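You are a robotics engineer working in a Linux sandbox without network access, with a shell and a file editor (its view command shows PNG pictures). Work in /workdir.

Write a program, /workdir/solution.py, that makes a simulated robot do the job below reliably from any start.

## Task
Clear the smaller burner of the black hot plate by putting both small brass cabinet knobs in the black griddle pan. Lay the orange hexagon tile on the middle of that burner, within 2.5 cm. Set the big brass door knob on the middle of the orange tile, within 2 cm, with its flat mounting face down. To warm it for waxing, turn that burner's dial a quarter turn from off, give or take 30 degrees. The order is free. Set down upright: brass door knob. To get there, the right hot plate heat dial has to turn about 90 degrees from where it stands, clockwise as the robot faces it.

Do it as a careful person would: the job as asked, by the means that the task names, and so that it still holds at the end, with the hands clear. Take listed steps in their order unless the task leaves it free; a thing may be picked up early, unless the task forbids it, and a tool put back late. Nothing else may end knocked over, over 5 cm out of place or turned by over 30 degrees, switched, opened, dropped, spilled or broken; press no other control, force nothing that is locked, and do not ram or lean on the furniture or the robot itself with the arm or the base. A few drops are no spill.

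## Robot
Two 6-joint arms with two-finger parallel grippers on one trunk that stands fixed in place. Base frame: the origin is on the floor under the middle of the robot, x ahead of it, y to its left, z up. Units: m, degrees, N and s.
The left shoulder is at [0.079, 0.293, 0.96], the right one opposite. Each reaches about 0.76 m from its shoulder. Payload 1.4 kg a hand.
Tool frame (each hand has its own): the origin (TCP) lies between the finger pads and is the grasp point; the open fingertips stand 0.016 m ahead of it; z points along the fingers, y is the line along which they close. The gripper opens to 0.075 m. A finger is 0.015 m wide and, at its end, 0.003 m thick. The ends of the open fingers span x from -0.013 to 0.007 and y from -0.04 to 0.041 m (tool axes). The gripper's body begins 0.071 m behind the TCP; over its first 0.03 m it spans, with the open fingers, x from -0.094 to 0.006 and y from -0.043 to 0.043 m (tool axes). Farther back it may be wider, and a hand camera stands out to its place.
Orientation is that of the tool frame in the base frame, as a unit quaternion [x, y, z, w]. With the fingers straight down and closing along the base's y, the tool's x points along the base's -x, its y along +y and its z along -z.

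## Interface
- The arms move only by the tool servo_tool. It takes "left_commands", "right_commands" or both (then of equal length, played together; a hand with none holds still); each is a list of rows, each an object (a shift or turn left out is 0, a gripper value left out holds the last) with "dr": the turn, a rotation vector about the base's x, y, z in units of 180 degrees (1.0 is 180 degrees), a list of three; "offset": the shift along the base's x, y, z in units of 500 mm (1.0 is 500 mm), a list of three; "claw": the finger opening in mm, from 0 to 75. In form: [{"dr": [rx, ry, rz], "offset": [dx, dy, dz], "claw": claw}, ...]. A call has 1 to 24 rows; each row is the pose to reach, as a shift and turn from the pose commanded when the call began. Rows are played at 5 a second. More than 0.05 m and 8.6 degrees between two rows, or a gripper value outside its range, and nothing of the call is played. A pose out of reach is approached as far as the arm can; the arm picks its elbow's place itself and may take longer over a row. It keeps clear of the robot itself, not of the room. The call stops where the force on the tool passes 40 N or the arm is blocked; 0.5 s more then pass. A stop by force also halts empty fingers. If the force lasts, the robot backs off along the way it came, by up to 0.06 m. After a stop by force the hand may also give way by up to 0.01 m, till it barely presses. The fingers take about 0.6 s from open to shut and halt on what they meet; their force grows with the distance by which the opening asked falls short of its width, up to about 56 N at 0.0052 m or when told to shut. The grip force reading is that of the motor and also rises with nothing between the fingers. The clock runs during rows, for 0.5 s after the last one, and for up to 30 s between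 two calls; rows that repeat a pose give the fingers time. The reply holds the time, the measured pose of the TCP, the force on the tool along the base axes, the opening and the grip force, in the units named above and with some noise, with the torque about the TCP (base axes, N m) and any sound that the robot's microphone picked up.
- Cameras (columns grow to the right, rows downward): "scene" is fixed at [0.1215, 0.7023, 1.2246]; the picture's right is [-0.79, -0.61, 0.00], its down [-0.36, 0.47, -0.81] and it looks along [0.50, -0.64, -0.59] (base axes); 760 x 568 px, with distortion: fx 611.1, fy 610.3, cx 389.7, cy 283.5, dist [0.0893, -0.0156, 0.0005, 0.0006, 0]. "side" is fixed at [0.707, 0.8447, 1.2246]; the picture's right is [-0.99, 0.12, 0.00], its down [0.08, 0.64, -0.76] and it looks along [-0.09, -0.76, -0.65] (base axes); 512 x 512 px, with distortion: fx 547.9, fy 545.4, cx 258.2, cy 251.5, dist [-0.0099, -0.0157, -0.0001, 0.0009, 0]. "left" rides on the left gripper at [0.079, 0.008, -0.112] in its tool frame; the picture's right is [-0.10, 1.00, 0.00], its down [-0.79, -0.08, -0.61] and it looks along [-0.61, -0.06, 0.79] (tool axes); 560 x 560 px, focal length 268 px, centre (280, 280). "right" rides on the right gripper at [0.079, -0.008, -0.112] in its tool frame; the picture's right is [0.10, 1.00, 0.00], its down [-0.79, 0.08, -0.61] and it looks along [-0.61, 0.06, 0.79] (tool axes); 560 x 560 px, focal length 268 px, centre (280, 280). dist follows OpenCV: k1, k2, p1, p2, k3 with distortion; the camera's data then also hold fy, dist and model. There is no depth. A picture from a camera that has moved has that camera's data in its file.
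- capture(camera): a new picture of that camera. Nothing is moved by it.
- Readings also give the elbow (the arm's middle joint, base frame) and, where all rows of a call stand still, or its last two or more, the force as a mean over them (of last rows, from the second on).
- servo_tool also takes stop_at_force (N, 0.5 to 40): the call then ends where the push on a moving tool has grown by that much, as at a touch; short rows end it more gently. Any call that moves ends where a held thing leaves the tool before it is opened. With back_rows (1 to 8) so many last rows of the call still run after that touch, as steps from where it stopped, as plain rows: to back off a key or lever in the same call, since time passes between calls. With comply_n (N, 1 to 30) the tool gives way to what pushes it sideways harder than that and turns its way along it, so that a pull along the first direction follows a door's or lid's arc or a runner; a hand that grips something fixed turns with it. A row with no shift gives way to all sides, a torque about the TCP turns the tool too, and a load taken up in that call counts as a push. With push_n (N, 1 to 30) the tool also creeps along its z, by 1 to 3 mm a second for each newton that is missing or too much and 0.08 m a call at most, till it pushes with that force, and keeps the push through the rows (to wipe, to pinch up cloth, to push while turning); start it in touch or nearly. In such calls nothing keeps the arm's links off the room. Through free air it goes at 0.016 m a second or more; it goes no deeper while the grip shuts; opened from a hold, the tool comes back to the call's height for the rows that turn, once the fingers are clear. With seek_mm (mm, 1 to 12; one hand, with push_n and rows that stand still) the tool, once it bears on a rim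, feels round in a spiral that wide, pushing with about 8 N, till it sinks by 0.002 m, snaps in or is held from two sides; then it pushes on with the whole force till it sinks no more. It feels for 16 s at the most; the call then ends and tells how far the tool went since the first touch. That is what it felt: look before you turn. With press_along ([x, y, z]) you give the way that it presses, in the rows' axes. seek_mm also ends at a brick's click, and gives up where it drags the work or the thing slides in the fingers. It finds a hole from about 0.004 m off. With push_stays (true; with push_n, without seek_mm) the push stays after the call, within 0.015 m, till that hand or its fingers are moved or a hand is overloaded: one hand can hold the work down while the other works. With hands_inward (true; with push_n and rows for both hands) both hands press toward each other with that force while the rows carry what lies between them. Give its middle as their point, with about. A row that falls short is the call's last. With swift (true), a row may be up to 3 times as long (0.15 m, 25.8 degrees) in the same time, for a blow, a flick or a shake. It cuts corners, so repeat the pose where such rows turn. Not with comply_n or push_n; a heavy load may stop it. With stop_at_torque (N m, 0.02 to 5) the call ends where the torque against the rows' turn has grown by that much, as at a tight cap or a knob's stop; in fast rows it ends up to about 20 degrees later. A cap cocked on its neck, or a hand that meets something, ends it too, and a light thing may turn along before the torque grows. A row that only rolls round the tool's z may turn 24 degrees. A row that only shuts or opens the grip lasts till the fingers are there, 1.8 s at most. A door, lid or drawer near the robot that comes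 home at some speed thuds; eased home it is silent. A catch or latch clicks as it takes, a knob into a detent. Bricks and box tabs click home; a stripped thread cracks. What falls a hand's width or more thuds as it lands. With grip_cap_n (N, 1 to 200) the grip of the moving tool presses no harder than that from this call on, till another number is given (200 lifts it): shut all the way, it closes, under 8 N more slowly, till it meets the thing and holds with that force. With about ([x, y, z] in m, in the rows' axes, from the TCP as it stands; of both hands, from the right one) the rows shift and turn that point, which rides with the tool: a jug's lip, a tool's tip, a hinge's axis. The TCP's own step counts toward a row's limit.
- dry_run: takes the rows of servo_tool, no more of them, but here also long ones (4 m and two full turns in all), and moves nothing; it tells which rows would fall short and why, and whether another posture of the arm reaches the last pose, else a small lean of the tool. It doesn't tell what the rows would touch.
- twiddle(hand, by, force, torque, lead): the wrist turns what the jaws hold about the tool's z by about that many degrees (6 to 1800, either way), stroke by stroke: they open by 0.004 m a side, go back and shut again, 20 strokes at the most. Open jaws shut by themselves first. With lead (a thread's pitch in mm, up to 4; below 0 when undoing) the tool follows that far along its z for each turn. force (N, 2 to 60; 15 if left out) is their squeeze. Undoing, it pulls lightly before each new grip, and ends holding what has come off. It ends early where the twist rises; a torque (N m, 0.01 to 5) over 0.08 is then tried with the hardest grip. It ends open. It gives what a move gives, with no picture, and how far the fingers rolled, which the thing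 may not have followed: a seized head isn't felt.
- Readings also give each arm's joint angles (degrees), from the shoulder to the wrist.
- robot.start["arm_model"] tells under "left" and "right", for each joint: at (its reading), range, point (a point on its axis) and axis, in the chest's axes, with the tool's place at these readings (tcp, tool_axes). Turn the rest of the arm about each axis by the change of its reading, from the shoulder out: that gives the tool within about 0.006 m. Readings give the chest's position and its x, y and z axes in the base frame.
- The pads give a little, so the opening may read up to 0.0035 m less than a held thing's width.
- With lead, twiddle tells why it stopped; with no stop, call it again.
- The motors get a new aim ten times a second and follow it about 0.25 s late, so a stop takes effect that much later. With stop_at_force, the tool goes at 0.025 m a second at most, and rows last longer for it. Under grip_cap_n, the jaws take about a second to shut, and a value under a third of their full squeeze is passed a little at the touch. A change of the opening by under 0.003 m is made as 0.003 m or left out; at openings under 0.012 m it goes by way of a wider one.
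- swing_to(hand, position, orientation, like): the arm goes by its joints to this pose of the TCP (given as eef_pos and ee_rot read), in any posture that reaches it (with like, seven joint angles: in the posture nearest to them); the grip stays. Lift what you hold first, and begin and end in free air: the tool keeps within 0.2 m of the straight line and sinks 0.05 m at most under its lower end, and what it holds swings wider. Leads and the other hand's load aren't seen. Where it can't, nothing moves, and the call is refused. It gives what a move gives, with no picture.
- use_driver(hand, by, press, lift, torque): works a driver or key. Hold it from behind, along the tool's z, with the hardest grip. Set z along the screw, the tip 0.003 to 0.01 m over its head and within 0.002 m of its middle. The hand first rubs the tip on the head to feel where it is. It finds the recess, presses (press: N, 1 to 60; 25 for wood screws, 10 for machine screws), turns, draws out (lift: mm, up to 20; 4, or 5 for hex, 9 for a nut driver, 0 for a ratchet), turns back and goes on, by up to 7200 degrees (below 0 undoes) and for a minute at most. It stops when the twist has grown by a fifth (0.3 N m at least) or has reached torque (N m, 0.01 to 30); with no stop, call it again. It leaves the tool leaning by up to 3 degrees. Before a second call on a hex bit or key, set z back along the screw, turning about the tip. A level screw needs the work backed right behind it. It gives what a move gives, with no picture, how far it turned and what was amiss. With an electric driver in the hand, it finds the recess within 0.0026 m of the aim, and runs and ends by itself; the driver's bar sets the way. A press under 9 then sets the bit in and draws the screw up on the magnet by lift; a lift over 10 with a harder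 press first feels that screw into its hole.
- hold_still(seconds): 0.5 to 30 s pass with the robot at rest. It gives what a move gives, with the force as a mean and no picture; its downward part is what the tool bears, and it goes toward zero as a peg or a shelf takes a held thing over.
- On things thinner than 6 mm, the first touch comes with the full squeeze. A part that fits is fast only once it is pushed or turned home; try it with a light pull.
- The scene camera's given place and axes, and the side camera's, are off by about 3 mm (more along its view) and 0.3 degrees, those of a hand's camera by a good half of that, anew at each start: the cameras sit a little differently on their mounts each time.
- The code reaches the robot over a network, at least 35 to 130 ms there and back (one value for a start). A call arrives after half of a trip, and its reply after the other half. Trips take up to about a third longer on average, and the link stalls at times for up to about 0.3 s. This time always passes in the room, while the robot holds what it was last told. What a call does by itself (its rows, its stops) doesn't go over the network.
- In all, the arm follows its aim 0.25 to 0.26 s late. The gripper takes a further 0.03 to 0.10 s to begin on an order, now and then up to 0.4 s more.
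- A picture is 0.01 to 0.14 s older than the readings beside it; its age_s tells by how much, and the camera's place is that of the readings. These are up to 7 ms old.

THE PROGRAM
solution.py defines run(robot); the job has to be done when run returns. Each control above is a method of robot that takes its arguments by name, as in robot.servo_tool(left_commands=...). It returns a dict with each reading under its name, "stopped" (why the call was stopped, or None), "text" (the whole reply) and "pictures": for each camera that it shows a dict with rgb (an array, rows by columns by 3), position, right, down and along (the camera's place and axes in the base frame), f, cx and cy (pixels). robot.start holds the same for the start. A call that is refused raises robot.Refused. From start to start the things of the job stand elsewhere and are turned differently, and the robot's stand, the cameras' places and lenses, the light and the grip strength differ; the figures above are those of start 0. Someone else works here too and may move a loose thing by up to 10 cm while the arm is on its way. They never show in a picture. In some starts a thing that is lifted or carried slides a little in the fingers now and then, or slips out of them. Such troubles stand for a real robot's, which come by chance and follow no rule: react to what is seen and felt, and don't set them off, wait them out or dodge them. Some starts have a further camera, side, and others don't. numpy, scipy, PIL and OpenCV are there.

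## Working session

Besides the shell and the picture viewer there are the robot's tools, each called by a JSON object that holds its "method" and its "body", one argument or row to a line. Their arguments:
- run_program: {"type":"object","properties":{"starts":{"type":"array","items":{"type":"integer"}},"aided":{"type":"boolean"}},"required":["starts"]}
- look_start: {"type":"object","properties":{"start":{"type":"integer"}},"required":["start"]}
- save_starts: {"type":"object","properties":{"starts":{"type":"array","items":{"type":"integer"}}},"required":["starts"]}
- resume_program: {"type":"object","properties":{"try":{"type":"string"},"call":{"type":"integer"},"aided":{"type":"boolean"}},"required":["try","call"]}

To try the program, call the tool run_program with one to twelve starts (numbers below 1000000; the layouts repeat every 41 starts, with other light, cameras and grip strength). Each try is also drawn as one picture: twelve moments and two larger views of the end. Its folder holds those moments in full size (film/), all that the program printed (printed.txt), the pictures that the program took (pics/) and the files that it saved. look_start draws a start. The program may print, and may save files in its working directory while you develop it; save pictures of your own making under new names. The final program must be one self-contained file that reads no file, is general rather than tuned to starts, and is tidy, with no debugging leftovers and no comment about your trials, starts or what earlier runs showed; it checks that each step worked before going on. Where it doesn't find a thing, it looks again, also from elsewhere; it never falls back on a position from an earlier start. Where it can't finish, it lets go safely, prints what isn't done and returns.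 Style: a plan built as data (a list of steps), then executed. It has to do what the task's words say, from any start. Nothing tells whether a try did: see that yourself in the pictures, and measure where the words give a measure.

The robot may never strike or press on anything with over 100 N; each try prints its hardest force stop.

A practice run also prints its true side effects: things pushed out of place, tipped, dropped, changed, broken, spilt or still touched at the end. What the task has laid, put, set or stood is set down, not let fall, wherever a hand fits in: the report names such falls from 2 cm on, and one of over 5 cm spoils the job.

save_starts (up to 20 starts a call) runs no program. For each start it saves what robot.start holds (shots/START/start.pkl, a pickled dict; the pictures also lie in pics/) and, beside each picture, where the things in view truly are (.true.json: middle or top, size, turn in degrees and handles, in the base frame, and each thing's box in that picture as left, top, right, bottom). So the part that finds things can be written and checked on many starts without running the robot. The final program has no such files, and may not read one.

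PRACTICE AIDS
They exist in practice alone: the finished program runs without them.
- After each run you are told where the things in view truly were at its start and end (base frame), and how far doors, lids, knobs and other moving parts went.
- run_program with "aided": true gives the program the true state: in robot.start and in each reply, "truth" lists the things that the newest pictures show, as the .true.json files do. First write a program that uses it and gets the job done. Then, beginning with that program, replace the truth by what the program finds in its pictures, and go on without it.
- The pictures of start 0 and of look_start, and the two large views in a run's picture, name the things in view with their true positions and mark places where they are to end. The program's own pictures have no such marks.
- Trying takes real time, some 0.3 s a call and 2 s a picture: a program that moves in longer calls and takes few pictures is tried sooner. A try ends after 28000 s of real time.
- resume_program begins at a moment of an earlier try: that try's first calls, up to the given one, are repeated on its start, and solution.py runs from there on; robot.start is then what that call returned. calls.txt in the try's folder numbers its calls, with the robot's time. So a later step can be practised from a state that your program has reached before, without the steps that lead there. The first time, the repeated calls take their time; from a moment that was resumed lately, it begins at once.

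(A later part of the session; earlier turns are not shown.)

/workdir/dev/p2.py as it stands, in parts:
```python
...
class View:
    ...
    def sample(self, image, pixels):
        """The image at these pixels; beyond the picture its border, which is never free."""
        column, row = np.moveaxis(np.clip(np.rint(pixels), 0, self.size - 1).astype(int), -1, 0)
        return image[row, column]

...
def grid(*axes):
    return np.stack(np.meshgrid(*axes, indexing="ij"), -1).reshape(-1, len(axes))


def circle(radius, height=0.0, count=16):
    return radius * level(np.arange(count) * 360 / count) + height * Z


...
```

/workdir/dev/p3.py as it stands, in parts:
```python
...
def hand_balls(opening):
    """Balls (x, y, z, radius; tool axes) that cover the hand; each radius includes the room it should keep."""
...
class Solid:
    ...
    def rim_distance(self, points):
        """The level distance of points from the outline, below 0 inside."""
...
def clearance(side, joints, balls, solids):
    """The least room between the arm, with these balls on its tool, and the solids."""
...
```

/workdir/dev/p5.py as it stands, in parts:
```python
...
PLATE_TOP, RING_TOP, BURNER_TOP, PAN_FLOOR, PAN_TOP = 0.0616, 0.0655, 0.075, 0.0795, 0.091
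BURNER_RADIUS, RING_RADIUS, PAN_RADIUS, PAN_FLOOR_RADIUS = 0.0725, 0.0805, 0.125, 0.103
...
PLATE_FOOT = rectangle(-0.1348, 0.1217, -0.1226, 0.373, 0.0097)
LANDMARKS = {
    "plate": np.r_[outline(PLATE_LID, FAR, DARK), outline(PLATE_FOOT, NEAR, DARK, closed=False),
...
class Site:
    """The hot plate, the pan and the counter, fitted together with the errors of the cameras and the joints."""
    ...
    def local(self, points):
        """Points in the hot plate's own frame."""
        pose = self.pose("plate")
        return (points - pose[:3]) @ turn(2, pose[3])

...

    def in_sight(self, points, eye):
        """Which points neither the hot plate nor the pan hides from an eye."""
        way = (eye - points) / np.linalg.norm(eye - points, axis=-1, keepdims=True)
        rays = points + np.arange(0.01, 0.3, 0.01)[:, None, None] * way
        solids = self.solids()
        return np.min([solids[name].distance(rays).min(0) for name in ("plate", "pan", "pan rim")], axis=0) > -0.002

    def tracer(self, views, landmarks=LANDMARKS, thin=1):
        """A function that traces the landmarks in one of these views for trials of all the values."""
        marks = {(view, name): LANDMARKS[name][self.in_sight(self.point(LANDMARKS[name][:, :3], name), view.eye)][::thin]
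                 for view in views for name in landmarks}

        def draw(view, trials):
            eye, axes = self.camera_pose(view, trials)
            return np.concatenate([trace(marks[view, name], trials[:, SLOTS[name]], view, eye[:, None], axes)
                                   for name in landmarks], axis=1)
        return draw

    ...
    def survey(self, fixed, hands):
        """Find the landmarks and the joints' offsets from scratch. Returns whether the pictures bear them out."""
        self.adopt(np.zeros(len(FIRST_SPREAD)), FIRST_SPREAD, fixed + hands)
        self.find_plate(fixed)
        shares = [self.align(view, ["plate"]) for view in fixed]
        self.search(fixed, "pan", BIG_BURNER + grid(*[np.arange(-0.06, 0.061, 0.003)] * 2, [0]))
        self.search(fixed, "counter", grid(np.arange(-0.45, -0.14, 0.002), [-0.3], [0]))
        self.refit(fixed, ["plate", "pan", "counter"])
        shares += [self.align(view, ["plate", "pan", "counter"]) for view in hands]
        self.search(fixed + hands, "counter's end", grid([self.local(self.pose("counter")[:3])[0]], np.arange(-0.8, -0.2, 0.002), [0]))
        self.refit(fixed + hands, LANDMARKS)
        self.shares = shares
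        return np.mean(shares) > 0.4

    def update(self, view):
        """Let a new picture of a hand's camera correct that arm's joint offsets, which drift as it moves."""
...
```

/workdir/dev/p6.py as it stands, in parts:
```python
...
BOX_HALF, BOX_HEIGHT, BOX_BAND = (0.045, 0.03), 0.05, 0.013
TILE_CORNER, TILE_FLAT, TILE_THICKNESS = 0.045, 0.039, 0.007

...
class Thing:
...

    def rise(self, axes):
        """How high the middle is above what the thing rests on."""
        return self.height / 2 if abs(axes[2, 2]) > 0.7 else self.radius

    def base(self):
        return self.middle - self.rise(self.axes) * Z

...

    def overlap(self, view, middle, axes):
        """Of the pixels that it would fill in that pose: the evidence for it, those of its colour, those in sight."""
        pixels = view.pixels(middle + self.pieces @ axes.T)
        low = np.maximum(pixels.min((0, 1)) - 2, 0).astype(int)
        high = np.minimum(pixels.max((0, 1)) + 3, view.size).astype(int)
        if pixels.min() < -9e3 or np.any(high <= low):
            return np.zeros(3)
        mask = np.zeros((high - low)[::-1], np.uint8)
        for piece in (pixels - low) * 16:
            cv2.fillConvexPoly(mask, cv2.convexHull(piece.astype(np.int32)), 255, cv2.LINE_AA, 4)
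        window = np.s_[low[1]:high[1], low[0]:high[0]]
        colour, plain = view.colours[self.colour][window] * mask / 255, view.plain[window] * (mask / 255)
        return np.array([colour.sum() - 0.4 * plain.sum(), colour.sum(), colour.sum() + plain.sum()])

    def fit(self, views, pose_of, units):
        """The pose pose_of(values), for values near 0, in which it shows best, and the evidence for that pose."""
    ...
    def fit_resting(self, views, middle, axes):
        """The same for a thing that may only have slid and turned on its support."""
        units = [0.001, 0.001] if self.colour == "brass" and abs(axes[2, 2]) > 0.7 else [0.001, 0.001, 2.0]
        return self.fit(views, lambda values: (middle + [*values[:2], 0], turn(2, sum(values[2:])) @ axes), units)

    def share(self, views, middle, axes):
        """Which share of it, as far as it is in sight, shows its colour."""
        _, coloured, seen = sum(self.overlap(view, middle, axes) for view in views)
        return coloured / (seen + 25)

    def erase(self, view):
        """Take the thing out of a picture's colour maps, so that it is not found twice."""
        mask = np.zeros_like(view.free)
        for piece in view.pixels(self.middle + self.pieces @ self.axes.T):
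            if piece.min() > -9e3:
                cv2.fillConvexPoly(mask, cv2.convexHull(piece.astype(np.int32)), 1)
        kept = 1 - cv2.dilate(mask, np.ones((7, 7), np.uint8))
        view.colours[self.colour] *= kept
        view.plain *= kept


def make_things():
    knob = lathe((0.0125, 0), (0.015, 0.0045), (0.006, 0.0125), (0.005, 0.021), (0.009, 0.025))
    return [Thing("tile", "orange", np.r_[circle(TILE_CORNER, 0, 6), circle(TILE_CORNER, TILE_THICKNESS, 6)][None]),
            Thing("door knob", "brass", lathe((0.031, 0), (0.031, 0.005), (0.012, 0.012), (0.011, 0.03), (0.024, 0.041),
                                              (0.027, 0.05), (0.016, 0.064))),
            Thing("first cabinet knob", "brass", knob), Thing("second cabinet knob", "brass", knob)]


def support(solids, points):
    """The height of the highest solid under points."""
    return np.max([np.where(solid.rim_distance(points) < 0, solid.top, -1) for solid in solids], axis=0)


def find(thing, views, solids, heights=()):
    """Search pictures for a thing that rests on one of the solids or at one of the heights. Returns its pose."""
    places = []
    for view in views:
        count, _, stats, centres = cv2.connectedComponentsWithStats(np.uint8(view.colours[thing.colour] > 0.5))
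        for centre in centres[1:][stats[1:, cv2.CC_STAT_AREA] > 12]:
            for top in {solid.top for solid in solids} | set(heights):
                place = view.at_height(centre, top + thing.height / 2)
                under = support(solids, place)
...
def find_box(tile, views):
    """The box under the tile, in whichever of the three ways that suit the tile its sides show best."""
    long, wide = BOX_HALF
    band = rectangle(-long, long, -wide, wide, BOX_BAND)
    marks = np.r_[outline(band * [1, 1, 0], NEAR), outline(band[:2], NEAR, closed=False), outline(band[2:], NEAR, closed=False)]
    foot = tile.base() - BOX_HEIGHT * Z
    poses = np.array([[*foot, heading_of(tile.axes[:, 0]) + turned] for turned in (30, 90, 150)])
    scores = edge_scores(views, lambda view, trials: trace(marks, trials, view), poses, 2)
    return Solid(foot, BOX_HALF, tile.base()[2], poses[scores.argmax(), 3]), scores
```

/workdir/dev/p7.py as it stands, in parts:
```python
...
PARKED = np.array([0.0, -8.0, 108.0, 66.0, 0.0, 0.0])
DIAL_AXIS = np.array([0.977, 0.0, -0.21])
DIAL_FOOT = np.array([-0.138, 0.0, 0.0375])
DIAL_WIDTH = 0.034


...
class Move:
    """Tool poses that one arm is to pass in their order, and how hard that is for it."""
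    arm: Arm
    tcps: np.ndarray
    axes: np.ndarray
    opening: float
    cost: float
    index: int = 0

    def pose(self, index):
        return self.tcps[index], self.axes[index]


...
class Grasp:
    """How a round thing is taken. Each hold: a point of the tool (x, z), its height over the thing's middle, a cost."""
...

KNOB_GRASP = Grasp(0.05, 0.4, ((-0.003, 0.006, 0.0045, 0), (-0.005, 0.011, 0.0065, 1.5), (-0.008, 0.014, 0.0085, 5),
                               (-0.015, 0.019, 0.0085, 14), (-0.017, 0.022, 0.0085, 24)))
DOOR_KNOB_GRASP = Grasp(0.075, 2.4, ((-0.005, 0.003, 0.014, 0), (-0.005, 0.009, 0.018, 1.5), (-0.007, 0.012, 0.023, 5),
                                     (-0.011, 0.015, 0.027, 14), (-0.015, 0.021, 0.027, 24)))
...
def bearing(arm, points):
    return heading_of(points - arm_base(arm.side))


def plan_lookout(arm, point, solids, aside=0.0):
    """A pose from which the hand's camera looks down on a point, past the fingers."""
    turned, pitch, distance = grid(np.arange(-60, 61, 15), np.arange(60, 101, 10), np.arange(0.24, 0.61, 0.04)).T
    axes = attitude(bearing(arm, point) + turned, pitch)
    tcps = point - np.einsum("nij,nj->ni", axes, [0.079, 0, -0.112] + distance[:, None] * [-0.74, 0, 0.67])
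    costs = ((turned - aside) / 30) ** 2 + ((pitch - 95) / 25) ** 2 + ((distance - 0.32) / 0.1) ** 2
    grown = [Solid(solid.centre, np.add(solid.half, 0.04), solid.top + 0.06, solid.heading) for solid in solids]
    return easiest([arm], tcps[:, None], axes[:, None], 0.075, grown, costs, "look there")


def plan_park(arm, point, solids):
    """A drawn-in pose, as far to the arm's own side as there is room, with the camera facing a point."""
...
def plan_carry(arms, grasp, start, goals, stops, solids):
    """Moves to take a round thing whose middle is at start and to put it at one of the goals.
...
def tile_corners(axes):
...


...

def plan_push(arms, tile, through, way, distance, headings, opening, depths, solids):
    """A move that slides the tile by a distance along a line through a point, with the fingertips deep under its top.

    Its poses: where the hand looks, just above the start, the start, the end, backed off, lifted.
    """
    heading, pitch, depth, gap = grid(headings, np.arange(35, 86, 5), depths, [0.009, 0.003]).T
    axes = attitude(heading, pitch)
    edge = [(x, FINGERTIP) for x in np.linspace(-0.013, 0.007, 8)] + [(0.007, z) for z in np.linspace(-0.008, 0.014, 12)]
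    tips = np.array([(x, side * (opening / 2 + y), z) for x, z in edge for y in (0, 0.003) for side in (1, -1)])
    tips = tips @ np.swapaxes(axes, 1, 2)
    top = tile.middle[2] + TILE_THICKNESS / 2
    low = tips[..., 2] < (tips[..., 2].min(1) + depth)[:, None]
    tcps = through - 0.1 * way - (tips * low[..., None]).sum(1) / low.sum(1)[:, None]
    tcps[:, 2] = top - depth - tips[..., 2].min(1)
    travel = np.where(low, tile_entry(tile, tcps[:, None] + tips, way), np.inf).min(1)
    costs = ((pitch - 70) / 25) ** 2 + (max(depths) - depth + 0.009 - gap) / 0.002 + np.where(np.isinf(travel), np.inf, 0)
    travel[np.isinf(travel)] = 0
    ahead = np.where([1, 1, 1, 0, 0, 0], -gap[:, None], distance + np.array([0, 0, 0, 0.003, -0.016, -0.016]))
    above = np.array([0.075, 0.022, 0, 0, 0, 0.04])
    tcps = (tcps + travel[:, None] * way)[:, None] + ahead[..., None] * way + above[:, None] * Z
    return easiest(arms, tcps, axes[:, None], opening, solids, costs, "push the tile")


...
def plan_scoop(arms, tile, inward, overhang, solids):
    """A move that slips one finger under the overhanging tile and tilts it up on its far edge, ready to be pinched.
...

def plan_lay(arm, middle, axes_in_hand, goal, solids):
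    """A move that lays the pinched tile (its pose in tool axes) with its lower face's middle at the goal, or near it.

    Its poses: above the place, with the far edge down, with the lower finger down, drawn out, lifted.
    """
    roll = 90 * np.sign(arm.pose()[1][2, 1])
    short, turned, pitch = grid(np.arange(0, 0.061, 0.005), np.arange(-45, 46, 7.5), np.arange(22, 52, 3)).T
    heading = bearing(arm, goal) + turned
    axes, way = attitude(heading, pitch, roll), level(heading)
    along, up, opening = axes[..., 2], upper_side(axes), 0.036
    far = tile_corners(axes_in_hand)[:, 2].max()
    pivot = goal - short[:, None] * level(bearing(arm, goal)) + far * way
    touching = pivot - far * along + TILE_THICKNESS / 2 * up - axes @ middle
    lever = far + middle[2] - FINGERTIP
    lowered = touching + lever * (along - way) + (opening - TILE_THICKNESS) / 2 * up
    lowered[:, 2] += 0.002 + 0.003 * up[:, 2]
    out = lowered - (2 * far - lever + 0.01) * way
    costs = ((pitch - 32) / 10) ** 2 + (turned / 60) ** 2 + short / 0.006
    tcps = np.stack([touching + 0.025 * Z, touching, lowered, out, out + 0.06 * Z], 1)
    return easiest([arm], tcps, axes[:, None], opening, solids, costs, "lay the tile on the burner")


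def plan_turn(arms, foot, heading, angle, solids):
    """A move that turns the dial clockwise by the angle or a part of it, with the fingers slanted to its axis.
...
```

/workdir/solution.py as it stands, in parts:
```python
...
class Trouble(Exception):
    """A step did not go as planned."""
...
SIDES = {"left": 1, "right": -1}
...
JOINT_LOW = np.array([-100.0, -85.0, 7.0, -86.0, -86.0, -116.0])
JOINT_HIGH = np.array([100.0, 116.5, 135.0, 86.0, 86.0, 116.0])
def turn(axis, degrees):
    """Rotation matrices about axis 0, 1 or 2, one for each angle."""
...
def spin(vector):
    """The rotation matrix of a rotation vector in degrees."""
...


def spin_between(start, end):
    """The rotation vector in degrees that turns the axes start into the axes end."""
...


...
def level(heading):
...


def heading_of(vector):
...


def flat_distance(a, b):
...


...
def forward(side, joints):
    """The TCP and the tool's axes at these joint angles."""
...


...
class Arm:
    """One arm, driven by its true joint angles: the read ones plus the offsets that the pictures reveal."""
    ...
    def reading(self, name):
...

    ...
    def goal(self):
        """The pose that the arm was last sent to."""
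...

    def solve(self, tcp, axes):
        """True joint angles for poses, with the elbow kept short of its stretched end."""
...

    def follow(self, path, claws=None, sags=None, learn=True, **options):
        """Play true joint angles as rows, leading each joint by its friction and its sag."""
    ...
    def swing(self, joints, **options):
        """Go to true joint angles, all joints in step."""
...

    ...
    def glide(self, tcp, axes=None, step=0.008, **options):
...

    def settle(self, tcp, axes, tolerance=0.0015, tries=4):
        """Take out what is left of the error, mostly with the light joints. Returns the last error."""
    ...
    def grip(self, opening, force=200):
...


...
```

```bash
cd /workdir/dev; python - <<'E'
s=open('p6.py').read()
s=s.replace("poses[scores.argmax(), 3]), scores","poses[scores.argmax(), 3])")
s=s.replace('''        """Which share of it, as far as it is in sight, shows its colour."""
        _, coloured, seen = sum(self.overlap(view, middle, axes) for view in views)
        return coloured / (seen + 25)
''','''        """Which share of it shows its colour, as far as it is in sight, in the picture that shows it best."""
        return max(coloured / (seen + 25) for _, coloured, seen in (self.overlap(view, middle, axes) for view in views))
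''')
s=s.replace('''def support(solids, points):
    """The height of the highest solid under points."""
    return np.max([np.where(solid.rim_distance(points) < 0, solid.top, -1) for solid in solids], axis=0)


''','')
s+='''

def read_dial(view, foot, heading):
    """How far the dial's fin is turned clockwise from upright (-45 to 135), and how clearly it shows (0 to 1)."""
    axis, right = turn(2, heading) @ DIAL_AXIS, level(heading - 90)
    across, up = np.meshgrid(*[np.linspace(-0.012, 0.012, 49)] * 2)
    pixels = view.pixels(foot - 0.012 * axis + across[..., None] * right + up[..., None] * np.cross(right, axis))
    face = cv2.remap(view.tone, pixels.astype(np.float32), None, cv2.INTER_LINEAR)
    upward, rightward = np.gradient(cv2.GaussianBlur(face, (0, 0), 1.5))
    slope = (rightward + 1j * upward) * (np.hypot(across, up) < 0.011) * view.sample(view.free, pixels)
    ways = slope ** 2 / (np.abs(slope) + 0.02)
    return (45 - np.degrees(np.angle(ways.sum())) / 2) % 180 - 45, np.abs(ways.sum()) / (np.abs(ways).sum() + 1)
'''
open('p6.py','w').write(s)

s=open('p3.py').read()
s+='''

def support(solids, points):
    """The height of the highest solid under points."""
    return np.max([np.where(solid.rim_distance(points) < 0, solid.top, -1) for solid in solids], axis=0)


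def in_sight(points, eye, solids):
    """Which points none of the solids hides from an eye."""
    way = eye - points
    rays = points + np.arange(0.01, 0.3, 0.01)[:, None, None] / np.maximum(np.linalg.norm(way, axis=-1, keepdims=True), 0.3) * way
    return np.min([solid.distance(rays).min(0) for solid in solids], axis=0) > -0.002
'''
open('p3.py','w').write(s)

s=open('p5.py').read()
a=s.index('    def in_sight('); b=s.index('    def tracer(')
s=s[:a]+s[b:]
s=s.replace('''        marks = {(view, name): LANDMARKS[name][self.in_sight(self.point(LANDMARKS[name][:, :3], name), view.eye)][::thin]
''','''        screens = [self.solids()[name] for name in ("plate", "pan", "pan rim")]
        marks = {(view, name): LANDMARKS[name][in_sight(self.point(LANDMARKS[name][:, :3], name), view.eye, screens)][::thin]
''')
s=s.replace("        self.shares = shares\n","")
s=s.replace('''LANDMARKS = {''','''DIAL_FOOT, DIAL_AXIS, DIAL_WIDTH = np.array([-0.138, 0.0, 0.0375]), np.array([0.977, 0.0, -0.21]), 0.034
LANDMARKS = {''')
open('p5.py','w').write(s)

s=open('p7.py').read()
s=s.replace('''DIAL_AXIS = np.array([0.977, 0.0, -0.21])
DIAL_FOOT = np.array([-0.138, 0.0, 0.0375])
DIAL_WIDTH = 0.034
''','''ROOM = 0.02
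''')
s=s.replace('''def plan_lookout(''','''def plan_route(arm, goal, balls, solids):
    """Joint angles to pass on the way to a goal: none if the way is clear, else raised and drawn-in ones."""
    ends = np.array([arm.target + arm.offset, goal])
    tcps, axes = forward(arm.side, ends)
    room_at_ends = clearance(arm.side, ends, balls, solids)
    routes = [ends]
    for back, rise in sorted(grid([0, 0.06, 0.12, 0.2], np.arange(0.01, 0.42, 0.02)), key=lambda detour: detour @ [2, 1]):
        vias = tcps - back * level(bearing(arm, tcps))
        vias[:, 2] = np.maximum(vias[:, 2], vias[:, 2].min() + rise)
        vias = np.clip(arm.solve(vias, axes), JOINT_LOW + arm.offset, JOINT_HIGH + arm.offset)
        routes.append(np.array([ends[0], *(via for via, end in zip(vias, ends) if np.abs(via - end).max() > 0.1), goal]))
    lacks = []
    for route in routes:
        joints = np.concatenate([np.linspace(start, end, 25) for start, end in zip(route, route[1:])])
        gone = np.linalg.norm(forward(arm.side, joints)[0][:, None] - tcps, axis=-1)
        needed = np.minimum((room_at_ends + 0.2 * gone).min(-1), ROOM)
        lacks.append((needed - clearance(arm.side, joints, balls, solids)).max())
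        if lacks[-1] < 0.003:
            break
    if min(lacks) > ROOM:
        raise Trouble(f"there is no clear way for the {arm.side} arm")
    return routes[np.argmin(lacks)][1:]


def plan_lookout(''')
open('p7.py','w').write(s)
E
cat > p8.py <<'E'


# ---------------------------------------------------------------- keeping track and getting about

SURE = 0.5


class Worker:
    """The two arms and what they know: they look, keep track of the things and get from place to place."""

    def __init__(self, robot):
        self.robot = robot
        self.arms = [Arm(robot, side) for side in SIDES]
        self.site = Site(robot, {arm.side: arm for arm in self.arms})
        self.things = make_things()
        self.tile, self.door_knob, *self.knobs = self.things
        self.box = None
        self.box_under_tile = True
        self.working = None
        self.cargo = None

    def burner(self):
        return self.site.point(BURNER_TOP * Z)

    def obstacles(self, *ignored):
        loose = [thing.solid() for thing in self.things if thing.seen() and thing not in ignored]
        return [*self.site.solids().values(), *loose, *filter(None, [self.box])]

    def supports(self, thing):
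        """What a thing may rest on."""
        solids = self.site.solids()
        tile = self.tile.solid() if self.tile.seen() and thing is not self.tile else None
        return [solids[name] for name in ("counter", "plate", "ring", "burner", "pan")] + list(filter(None, [self.box, tile]))

    def look(self, arm):
        """A picture from a hand's camera, which also corrects that arm's joint offsets."""
        view = self.site.view(arm.side)
        self.site.update(view)
        return view

    def fixed_views(self):
        return [self.site.view(camera) for camera in self.site.fixed]

    def survey(self):
        """Find the work place in the first pictures, then more exactly from a good lookout for each hand."""
        site, start = self.site, self.robot.start
        fixed, hands = [site.view(camera, start) for camera in site.fixed], [site.view(side, start) for side in SIDES]
        if not site.survey(fixed, hands):
            for arm in self.arms:
                arm.swing(PARKED)
            fixed, hands = self.fixed_views(), [site.view(side) for side in SIDES]
            site.survey(fixed, hands)
        for arm, point in zip(self.arms[::-1], ([-0.08, -0.15, 0.03], [-0.05, 0.05, 0.06])):
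            try:
                self.travel(plan_lookout(arm, site.point(point), self.obstacles()))
            except Trouble:
                self.park(arm)
            hands.insert(0, site.view(arm.side))
        if not site.survey(fixed, hands):
            raise Trouble("the hot plate was not found")
        self.observe(hands[:2] + fixed)

    def confirm(self, thing, views):
        """Check a thing where it was last seen and follow it if it shows close by. A hidden one is taken to be there."""
        supports, screens = self.supports(thing), self.obstacles(thing)
        middle = np.r_[thing.middle[:2], support(supports, thing.middle) + thing.rise(thing.axes)]
        views = [view for view in views if in_sight(middle[None], view.eye, screens)[0]
                 and thing.overlap(view, middle, thing.axes)[2] > 0.3 * thing.area(view)]
        if views:
            pose, _ = thing.fit_resting(views, middle, thing.axes)
            if thing.share(views, *pose) < SURE or support(supports, pose[0]) != support(supports, middle):
                return False
            self.note(thing, pose, views)
        return True

    def note(self, thing, pose, views):
        """Take a thing's pose as seen. The box goes with the tile as long as that lies on its middle."""
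        shift = pose[0] - thing.middle if thing.seen() else None
        thing.middle, thing.axes = pose
        if thing is self.tile and self.box_under_tile:
            if self.box and shift is not None:
                self.box.centre = self.box.centre + shift
            elif abs(thing.base()[2] - self.site.pose("plate")[2] - BOX_HEIGHT) < 0.004:
                self.box = find_box(thing, views)

    def observe(self, views):
        """Confirm each thing where it was, or else search the pictures for it."""
        for thing in self.things:
            if thing.seen() and self.confirm(thing, views):
                thing.erase(views)
            else:
                thing.middle = None
        for thing in self.things:
            if not thing.seen():
                heights = [self.site.pose("plate")[2] + BOX_HEIGHT] if thing is self.tile else []
                pose, share = find(thing, views, self.supports(thing), heights)
                if share > SURE:
                    self.note(thing, pose, views)
                    thing.erase(views)

    def look_around(self):
        """Look at all things. While one is missing, get the arms out of the way and look from other places."""
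        if self.working:
            self.observe([self.look(self.working)] + self.fixed_views())
        lookouts = [(arm, point, aside) for aside in (0, 45, -45) for arm in self.arms
                    for point in ([-0.05, 0.1, 0.06], [-0.05, -0.2, 0.0])]
        for arm, point, aside in lookouts:
            if all(thing.seen() for thing in self.things):
                return
            try:
                self.travel(plan_lookout(arm, self.site.point(point), self.obstacles(), aside))
            except Trouble:
                continue
            self.observe([self.look(arm)] + self.fixed_views())

    def travel(self, move):
        """Go to the first pose of a move, with the other arm out of the way."""
        arm = move.arm
        if self.working not in (None, arm):
            self.park(self.working)
        self.working = arm
        balls = np.r_[hand_balls(arm.opening()), hand_balls(move.opening) if self.cargo is None else self.cargo]
        route = plan_route(arm, arm.solve(*move.pose(0)), balls, self.obstacles())
        arm.swing(*route, claw=move.opening if self.cargo is None else None)

    def park(self, arm):
        self.travel(plan_park(arm, self.burner(), self.obstacles()))
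        self.working = None

    def aim(self, thing, move):
        """Look at a thing with the hand's camera and shift the move to where it shows."""
        before, view = thing.middle, self.look(move.arm)
        for other in self.things:
            if other is not thing and other.seen() and other.colour == thing.colour and other.radius > thing.radius:
                other.erase([view])
        if not self.confirm(thing, [view]) or flat_distance(thing.middle, before) > 0.015:
            raise Trouble(f"the {thing.name} is no longer where it was")
        move.tcps = move.tcps + thing.middle - before

    def take(self, arm, thing, width, weight, middle, axes):
        """Shut the fingers on a thing that is in this pose and lift it. Returns its pose in the tool's axes."""
        arm.grip(0)
        if not width[0] < arm.opening() < width[1]:
            raise Trouble(f"the fingers did not get hold of the {thing.name}")
        tcp, tool = arm.pose()
        held = (middle - tcp) @ tool * [1, 0, 1], tool.T @ axes
        corners = held[0] + thing.pieces.reshape(-1, 3) @ held[1].T
        self.cargo, thing.middle = np.c_[corners, np.full(len(corners), 0.003)], None
        arm.glide(arm.goal()[0] + 0.025 * Z, step=0.004, load=weight)
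        return held

    def check_hold(self, arm, thing, held, views):
        """Make sure that a thing is still held, and see how it now sits in the fingers."""
        if arm.opening() < 0.003:
            raise Trouble(f"the {thing.name} has slipped out of the fingers")
        tcp, tool = arm.pose()

        def pose_of(values):
            swung = tool @ turn(1, values[2])
            return tcp + tool @ [values[0], 0, values[1]] + swung @ held[0], swung @ held[1]

        (middle, axes), _ = thing.fit(views, pose_of, [0.001, 0.001, 2.0])
        if thing.share(views, middle, axes) < SURE:
            return held
        return (middle - tcp) @ tool, tool.T @ axes

    def let_go(self):
        """Set down whatever the working hand holds, open it and draw it back."""
        arm, cargo, self.cargo = self.working, self.cargo, None
        if arm is None:
            return
        tcp, axes = arm.pose()
        if arm.opening() > 0.003:
            if cargo is not None:
                points = tcp + cargo[:, :3] @ axes.T
                gap = (points[:, 2] - support(self.obstacles(), points)).min()
                arm.glide(tcp - np.clip(gap, 0, 0.2) * Z, step=0.004, load=0, learn=False)
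            arm.grip(min(arm.opening() + 0.02, 0.075))
        arm.load = 0
        tcp, axes = arm.goal()
        if cargo is not None or clearance(arm.side, arm.joints(), hand_balls(arm.opening()), self.obstacles()) < 0.03:
            arm.glide(tcp - 0.04 * axes[:, 2] + 0.005 * Z, learn=False)
            arm.glide(arm.goal()[0] + 0.06 * Z)
E
cat > p9.py <<'E'


# ---------------------------------------------------------------- the job

OVERHANG = 0.03
QUARTER_TURN = 90


class Job(Worker):
    """The steps of the job, and the checks that tell whether they are done."""

    def __init__(self, robot):
        super().__init__(robot)
        self.nudges = 0
        self.dial = 0.0

    def in_pan(self, knob):
        return knob.seen() and flat_distance(knob.middle, self.site.pose("pan")[:3]) < PAN_FLOOR_RADIUS

    def knobs_in_pan(self):
        return sum(map(self.in_pan, self.knobs))

    def tile_on_burner(self):
        return self.tile.seen() and flat_distance(self.tile.middle, self.burner()) < BURNER_RADIUS

    def tile_overhangs(self):
        return self.tile_on_burner() or self.tile.seen() and self.ledge()[2] > OVERHANG - 0.008

    def tile_centred(self):
        leeway = 0.021 if self.nudges > 3 or self.door_knob_on_tile() else 0.012
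        return self.tile.seen() and flat_distance(self.tile.middle, self.burner()) < leeway

    def door_knob_on_tile(self, leeway=TILE_CORNER):
        knob = self.door_knob
        return knob.seen() and self.tile.seen() and knob.axes[2, 2] > 0.9 and flat_distance(knob.middle, self.tile.middle) < leeway

    def dial_turned(self):
        return abs(self.dial - QUARTER_TURN) < 15

    def ledge(self):
        """What the tile lies on, the way inward from its front edge and how far the tile stands out over that."""
        solids = [solid for solid in self.supports(self.tile) if len(solid.half) == 2]
        solid = min(solids, key=lambda solid: abs(solid.top - self.tile.base()[2]))
        ways = level(solid.heading + 90 * np.arange(4))
        front = (ways @ level(self.site.pose("counter")[3])).argmax()
        corners = self.tile.middle + tile_corners(self.tile.axes) - solid.centre
        return solid, ways[front], -solid.half[front % 2] - (corners @ ways[front]).min()

    def free_spots(self, thing):
        """Places for a thing's middle where it could stand for a while."""
        solids, obstacles = self.site.solids(), self.obstacles(thing)
        spots = self.site.point(grid(np.arange(-0.225, 0.06, 0.02), np.arange(-0.165, 0.14, 0.02), [0]))
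        spots[:, 2] = support(obstacles, spots)
        even = (support(obstacles, spots[:, None] + circle(thing.radius + 0.003)) == spots[:, 2:]).all(1)
        spots = spots[even & np.isin(spots[:, 2], [solids[name].top for name in ("counter", "plate", "burner")])]
        return spots[::len(spots) // 20 + 1] + thing.height / 2 * Z

    def carry(self, thing, grasp, goals):
        """Take a round thing and set it down at one of the goals, or where the other arm can take it on."""
        take, put, place = plan_carry(self.arms, grasp, thing.middle, goals, self.free_spots(thing), self.obstacles(thing))
        arm = take.arm
        self.travel(take)
        self.aim(thing, take)
        arm.glide(*take.pose(1))
        self.aim(thing, take)
        arm.glide(*take.pose(2), step=0.005)
        arm.settle(*take.pose(2))
        held = self.take(arm, thing, grasp.width, grasp.weight, thing.middle, thing.axes)
        tool = put.axes[2]
        self.travel(Move(arm, [place + 0.025 * Z - tool @ held[0]], [tool], grasp.opening))
        held = self.check_hold(arm, thing, held, [self.look(arm)])
        lowest = (thing.pieces @ (tool @ held[1]).T)[..., 2].min()
        down = place - (thing.height / 2 + lowest) * Z - tool @ held[0]
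        arm.glide(down + 0.005 * Z, tool, step=0.005)
        arm.settle(down + 0.005 * Z, tool)
        arm.glide(down - 0.002 * Z, step=0.0015, load=0, learn=False)
        arm.grip(grasp.opening)
        self.cargo, thing.middle, thing.axes = None, place, np.eye(3)
        arm.glide(put.tcps[1] + down - put.tcps[2])
        arm.glide(put.tcps[0])

    def move_knob(self):
        waiting = [knob for knob in self.knobs if not self.in_pan(knob)]
        knob = min(needed(*waiting), key=lambda knob: self.site.local(knob.middle)[0])
        pan = self.site.pose("pan")[:3] + (PAN_FLOOR + knob.height / 2) * Z
        goals = [goal for goal in pan + np.r_[circle(0.035, count=8), circle(0.065, count=12)]
                 if all(flat_distance(goal, other.middle) > 0.05 for other in self.knobs if other.seen())]
        goals.sort(key=lambda goal: flat_distance(goal, knob.middle) + 2 * flat_distance(goal, pan))
        self.carry(knob, KNOB_GRASP, goals)

    def push(self, move, shift):
        """Slide the tile with a planned push."""
        arm = move.arm
        self.travel(move)
        self.aim(self.tile, move)
        arm.glide(*move.pose(1))
        arm.settle(*move.pose(1))
        arm.glide(*move.pose(2), step=0.004, learn=False)
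        self.box_under_tile = False
        arm.glide(*move.pose(3), step=0.003, learn=False)
        self.tile.middle = self.tile.middle + shift
        arm.glide(*move.pose(4), step=0.005, learn=False)
        arm.glide(*move.pose(5))

    def draw_tile(self):
        """The tile is too wide for the fingers, so draw it over the edge of what it lies on."""
        tile, = needed(self.tile)
        solid, inward, overhang = self.ledge()
        distance = min(OVERHANG - overhang, 0.06)
        straddle = solid is self.box and abs(np.cross(inward, tile.middle - solid.centre)[2]) < 0.003
        opening, depths = (0.07, [0.014, 0.01, 0.007, 0.005]) if straddle else (0.045, [0.0055])
        move = plan_push(self.arms, tile, -inward, distance, [heading_of(inward)], opening, depths, self.obstacles(tile))
        self.push(move, -distance * inward)

    def lay_tile(self):
        """Pinch the tile by its faces where it overhangs, and lay it on the burner."""
        tile, = needed(self.tile)
        scoop = plan_scoop(self.arms, tile, *self.ledge()[1:], self.obstacles(tile))
        arm = scoop.arm
        self.travel(scoop)
        self.aim(tile, scoop)
        arm.glide(*scoop.pose(1))
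        arm.settle(*scoop.pose(1))
        arm.glide(*scoop.pose(2), step=0.004)
        arm.settle(*scoop.pose(2), limit=0.01, tries=2)
        arm.glide(*scoop.pose(3), step=0.002, learn=False)
        held = self.take(arm, tile, (0.0035, 0.01), TILE_WEIGHT, *tilted(tile, scoop.axes[3]))
        self.travel(plan_lay(arm, *held, self.burner(), self.obstacles()))
        held = self.check_hold(arm, tile, held, [self.look(arm)] + self.fixed_views())
        lay = plan_lay(arm, *held, self.burner(), self.obstacles())
        self.travel(lay)
        arm.settle(*lay.pose(0))
        arm.glide(*lay.pose(1), step=0.004, learn=False)
        arm.glide(*lay.pose(2), step=0.004, claw=lay.opening, load=0, learn=False)
        self.cargo = None
        arm.glide(*lay.pose(3), step=0.004, learn=False)
        arm.glide(*lay.pose(4))

    def centre_tile(self):
        """Nudge the tile toward the burner's middle with the shut fingers."""
        tile, = needed(self.tile)
        if self.door_knob_on_tile():
            return self.carry(self.door_knob, DOOR_KNOB_GRASP, self.free_spots(self.door_knob))
        self.nudges += 1
        miss = flat_distance(self.burner(), tile.middle)
        way, distance = level(heading_of(self.burner() - tile.middle)), min(miss - 0.003, 0.035)
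        move = plan_push(self.arms, tile, way, distance, np.arange(-90, 91, 10), 0, [0.0055], self.obstacles(tile))
        self.push(move, distance * way)

    def stand_door_knob(self):
        knob, tile = needed(self.door_knob, self.tile)
        self.carry(knob, DOOR_KNOB_GRASP, [tile.middle + (tile.height + knob.height) / 2 * Z])

    def dial_pose(self):
        return self.site.point(DIAL_FOOT), self.site.pose("plate")[3]

    def look_at_dial(self, arm):
        """Read the dial's angle with a hand's camera; an unclear picture leaves the reckoned angle."""
        view = self.look(arm)
        angle, clearness = read_dial(view, *self.dial_pose())
        if clearness > 0.3:
            self.dial = angle

    def turn_dial(self):
        foot, heading = self.dial_pose()
        move, stroke = plan_turn(self.arms, foot, heading, QUARTER_TURN - self.dial, self.obstacles())
        arm = move.arm
        self.travel(move)
        self.look(arm)
        arm.glide(*move.pose(1))
        self.look_at_dial(arm)
        move.tcps = move.tcps + self.dial_pose()[0] - foot
        arm.settle(*move.pose(1))
        arm.glide(*move.pose(2), step=0.004, learn=False)
        arm.grip(0, force=30)
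        if abs(arm.opening() - DIAL_WIDTH) > 0.006:
            raise Trouble("the fingers did not get hold of the dial")
        arm.follow(arm.solve(move.tcps[3:-1], move.axes[3:-1]), learn=False)
        self.dial += stroke
        arm.grip(move.opening)
        arm.glide(*move.pose(-1), step=0.005, learn=False)
        self.look_at_dial(arm)
        arm.glide(arm.goal()[0] + 0.04 * Z)


def needed(*things):
    """Those of the things whose place is known; a step can't go on without them."""
    for thing in things:
        if not thing.seen():
            raise Trouble(f"the {thing.name} is nowhere to be seen")
    return things


@dataclass(frozen=True)
class Step:
    aim: str
    done: callable
    action: callable
    tries: int


PLAN = [
    Step("one cabinet knob in the pan", lambda job: job.knobs_in_pan() > 0, Job.move_knob, 6),
    Step("both cabinet knobs in the pan", lambda job: job.knobs_in_pan() > 1, Job.move_knob, 6),
    Step("the tile drawn over an edge", Job.tile_overhangs, Job.draw_tile, 8),
    Step("the tile on the burner", Job.tile_on_burner, Job.lay_tile, 5),
    Step("the tile on the burner's middle", Job.tile_centred, Job.centre_tile, 7),
    Step("the door knob upright on the tile's middle", lambda job: job.door_knob_on_tile(0.013), Job.stand_door_knob, 7),
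    Step("the dial a quarter turn from off", Job.dial_turned, Job.turn_dial, 6),
]


def attempt(action, job):
    """Run an action; if it goes wrong, say so and leave the hand empty and clear."""
    try:
        action(job)
        return True
    except Trouble as trouble:
        print(f"Trouble: {trouble}")
    try:
        job.let_go()
    except Trouble as trouble:
        print(f"Trouble while letting go: {trouble}")
    return False


def finish(job):
    if job.working:
        job.park(job.working)
    job.observe(job.fixed_views())


def run(robot):
    """Work on the first step of the plan that is not done, look at the result, and so on till all are done."""
    job = Job(robot)
    tries_left = {step: step.tries for step in PLAN}
    if any(attempt(Job.survey, job) for _ in range(2)):
        while True:
            attempt(Job.look_around, job)
            if all(step.done(job) for step in PLAN):
                attempt(finish, job)
            step = next((step for step in PLAN if not step.done(job)), None)
            if step is None or not tries_left[step]:
                break
            tries_left[step] -= 1
            print(f"Next: {step.aim}")
            attempt(step.action, job)
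    if job.working:
        attempt(finish, job)
    undone = [step.aim for step in PLAN if not step.done(job)]
    print("Not done: " + "; ".join(undone) if undone else "The job is done.")
E
python - <<'E'
s=open('p6.py').read()
s=s.replace('''    def rise(self, axes):''','''    def seen(self):
        return self.middle is not None

    def rise(self, axes):''')
s=s.replace('''    def overlap(self, view, middle, axes):''','''    def area(self, view):
        """Roughly how many pixels it fills where nothing hides it."""
        return 1.2 * self.radius * self.height * (view.focal[0] / np.linalg.norm(self.middle - view.eye)) ** 2

    def overlap(self, view, middle, axes):''')
a=s.index('    def erase('); b=s.index('def make_things')
s=s[:a]+'''    def erase(self, views):
        """Take the thing out of the pictures' colour maps, so that it is not found twice."""
        for view in views:
            mask = np.zeros_like(view.free)
            for piece in view.pixels(self.middle + self.pieces @ self.axes.T):
                if piece.min() > -9e3:
                    cv2.fillConvexPoly(mask, cv2.convexHull(piece.astype(np.int32)), 1)
            kept = 1 - cv2.dilate(mask, np.ones((7, 7), np.uint8))
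            view.colours[self.colour] *= kept
            view.plain *= kept


'''+s[b:]
s=s.replace("TILE_CORNER, TILE_FLAT, TILE_THICKNESS = 0.045, 0.039, 0.007","TILE_CORNER, TILE_FLAT, TILE_THICKNESS, TILE_WEIGHT = 0.045, 0.039, 0.007, 0.8")
open('p6.py','w').write(s)
s=open('p7.py').read()
s=s.replace('''    cost: float
    index: int = 0''','''    cost: float = 0.0
    index: int = 0''')
s=s.replace('''    opening: float
    weight: float
''','''    opening: float
    width: tuple
    weight: float
''')
s=s.replace("KNOB_GRASP = Grasp(0.05, 0.4, ((","KNOB_GRASP = Grasp(0.05, (0.018, 0.04), 0.4, ((").replace("Grasp(0.075, 2.4, ((","Grasp(0.075, (0.052, 0.068), 2.4, ((")
s=s.replace("def plan_push(arms, tile, through, way,","def plan_push(arms, tile, way,").replace("tcps = through - 0.1","tcps = tile.middle - 0.1")
s=s.replace("slides the tile by a distance along a line through a point, with the fingertips deep under its top.","slides the tile along a way by a distance, with the fingertips at one of the depths under its top.")
s=s.replace('''def plan_lay(''','''def tilted(tile, tool):
    """The tile's pose once it is tilted up on its far edge to lie between fingers that point that way."""
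    way = level(heading_of(tool[:, 2]))
    pivot = tile.base() + (tile_corners(tile.axes) @ way).max() * way
    tilt = spin(np.cross(Z, way) * np.degrees(np.arcsin(-tool[2, 2])))
    return pivot + tilt @ (tile.middle - pivot), tilt @ tile.axes


def plan_lay(''')
open('p7.py','w').write(s)
E
cat > wrap.py <<'E'


# ---- dev logging
import time as _time
np.set_printoptions(precision=1, suppress=True, linewidth=220)
_T = {}
_NAMES = {"tile": "hexagon floor tile", "door knob": "brass door knob", "first cabinet knob": "cabinet knob", "second cabinet knob": "cabinet knob"}
class _Proxy:
    def __init__(s, r): s._r = r; s.start = r.start; s.Refused = r.Refused; s.n = 0; s.eat(r.start)
    def eat(s, reply):
        seen = {}
        for t in reply.get('truth') or []: seen.setdefault(t['name'], []).append(t)
        for k, v in seen.items():
            if k in ('hexagon floor tile', 'brass door knob', 'cabinet knob', 'finish nail box', 'griddle pan', 'hot plate'):
                for t in v:
                    if not any(np.linalg.norm(np.subtract(t['centre'], o['centre'])) < .0025 for o in _T.get(k, [])):
                        print('      [%d] TRUE' % s.n, k, t['centre'], t.get('yaw'), t.get('tilt'))
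            _T[k] = v if len(v) >= len(_T.get(k, [])) else v + [max(_T[k], key=lambda o: np.linalg.norm(np.subtract(o['centre'], v[0]['centre'])))]
    def capture(s, **k): r = s._r.capture(**k); s.n += 1; s.eat(r); return r
    def servo_tool(s, **k): r = s._r.servo_tool(**k); s.n += 1; return r
def _err(job, thing, middle=None):
    middle = thing.middle if middle is None else middle
    if middle is None: return 'LOST'
    if _NAMES[thing.name] not in _T: return str(job.site.local(middle) * 1e3)
    c = _T['right plate'][0]; R = turn(2, c['yaw'] + 90); loc = [(np.array(t['centre']) - [*c['top'][:2], .44]) @ R for t in _T[_NAMES[thing.name]]]
    e = job.site.local(middle) - loc
    return 'e' + str(e[np.linalg.norm(e, axis=1).argmin()] * 1e3)
def _hook(cls, name, after):
    f = getattr(cls, name)
    def g(*a, **k):
        r = f(*a, **k); after(r, *a, **k); return r
    setattr(cls, name, g)
def _p(*a): print('   [%d]' % _P.n, *a)
def _desc(m):
    R = m.axes[-1]; return '%s c%.1f h%d p%d i%d' % (m.arm.side, m.cost, round(heading_of(R[:, 2])), round(-np.degrees(np.arcsin(R[2, 2]))), m.index)
_hook(Worker, 'observe', lambda r, j, v: _p('observe', [x.camera for x in v], ' '.join(t.name[:4] + ' ' + _err(j, t) for t in j.things)))
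_hook(Worker, 'aim', lambda r, j, t, m: _p('aim', t.name, _err(j, t), 'off', m.arm.offset))
_hook(Worker, 'travel', lambda r, j, m: _p('travel', _desc(m), 'err', (m.arm.pose()[0] - m.tcps[0]) * 1e3))
_hook(Worker, 'take', lambda r, j, a, t, *x: _p('took', t.name, r[0] * 1e3, 'w', a.opening(), 'err', (a.pose()[0] - a.goal()[0]) * 1e3))
def _held(r, j, a, t, h, v):
    tcp, tool = a.pose(); _p('held', h[0] * 1e3, '->', r[0] * 1e3, 'turn', spin_between(h[1], r[1]), 'before', _err(j, t, tcp + tool @ h[0]), 'after', _err(j, t, tcp + tool @ r[0]), 'w', a.opening())
_hook(Worker, 'check_hold', _held)
_hook(Arm, 'settle', lambda r, a, *x, **k: _p('settle', r * 1e3, 'sag', a.sag))
_hook(Arm, 'grip', lambda r, a, *x, **k: _p('grip', x, a.opening(), 'err', (a.pose()[0] - a.goal()[0]) * 1e3, 'F', a.reading('contact_force')))
_hook(Site, 'survey', lambda r, s, *x: _p('survey', r, s.values[[0, 1, 2]] * 1e3, s.values[3].round(1), 'pan', s.local(s.pose('pan')[:3])[:2] * 1e3, 'corner', s.local(s.pose('counter')[:3])[:2] * 1e3, s.values[21:27], s.values[27:]))
_hook(Site, 'update', lambda r, s, v: r < .35 and _p('weak update %.2f' % r))
_rd = read_dial
def read_dial(*a):
    r = _rd(*a); t = _T.get('right hot plate heat dial'); _p('dial', np.array(r) * [1, 100], t and round(210 - t[0]['now'], 1)); return r
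_run = run
def run(robot):
    global _P
    _P = _Proxy(robot); t0 = _time.process_time(); _run(_P); print('cpu', round(_time.process_time() - t0))
E
cat > mk.sh <<'E'
#!/bin/bash
cd /workdir/dev; cat p[1-9].py > ../solution.py; [ "$1" = clean ] || cat wrap.py >> ../solution.py; python -m pyflakes ../solution.py 2>/dev/null; python -c "import ast;ast.parse(open('/workdir/solution.py').read())"; wc -l ../solution.py
E
chmod +x mk.sh; ./mk.sh
```

```text
1566 ../solution.py
```

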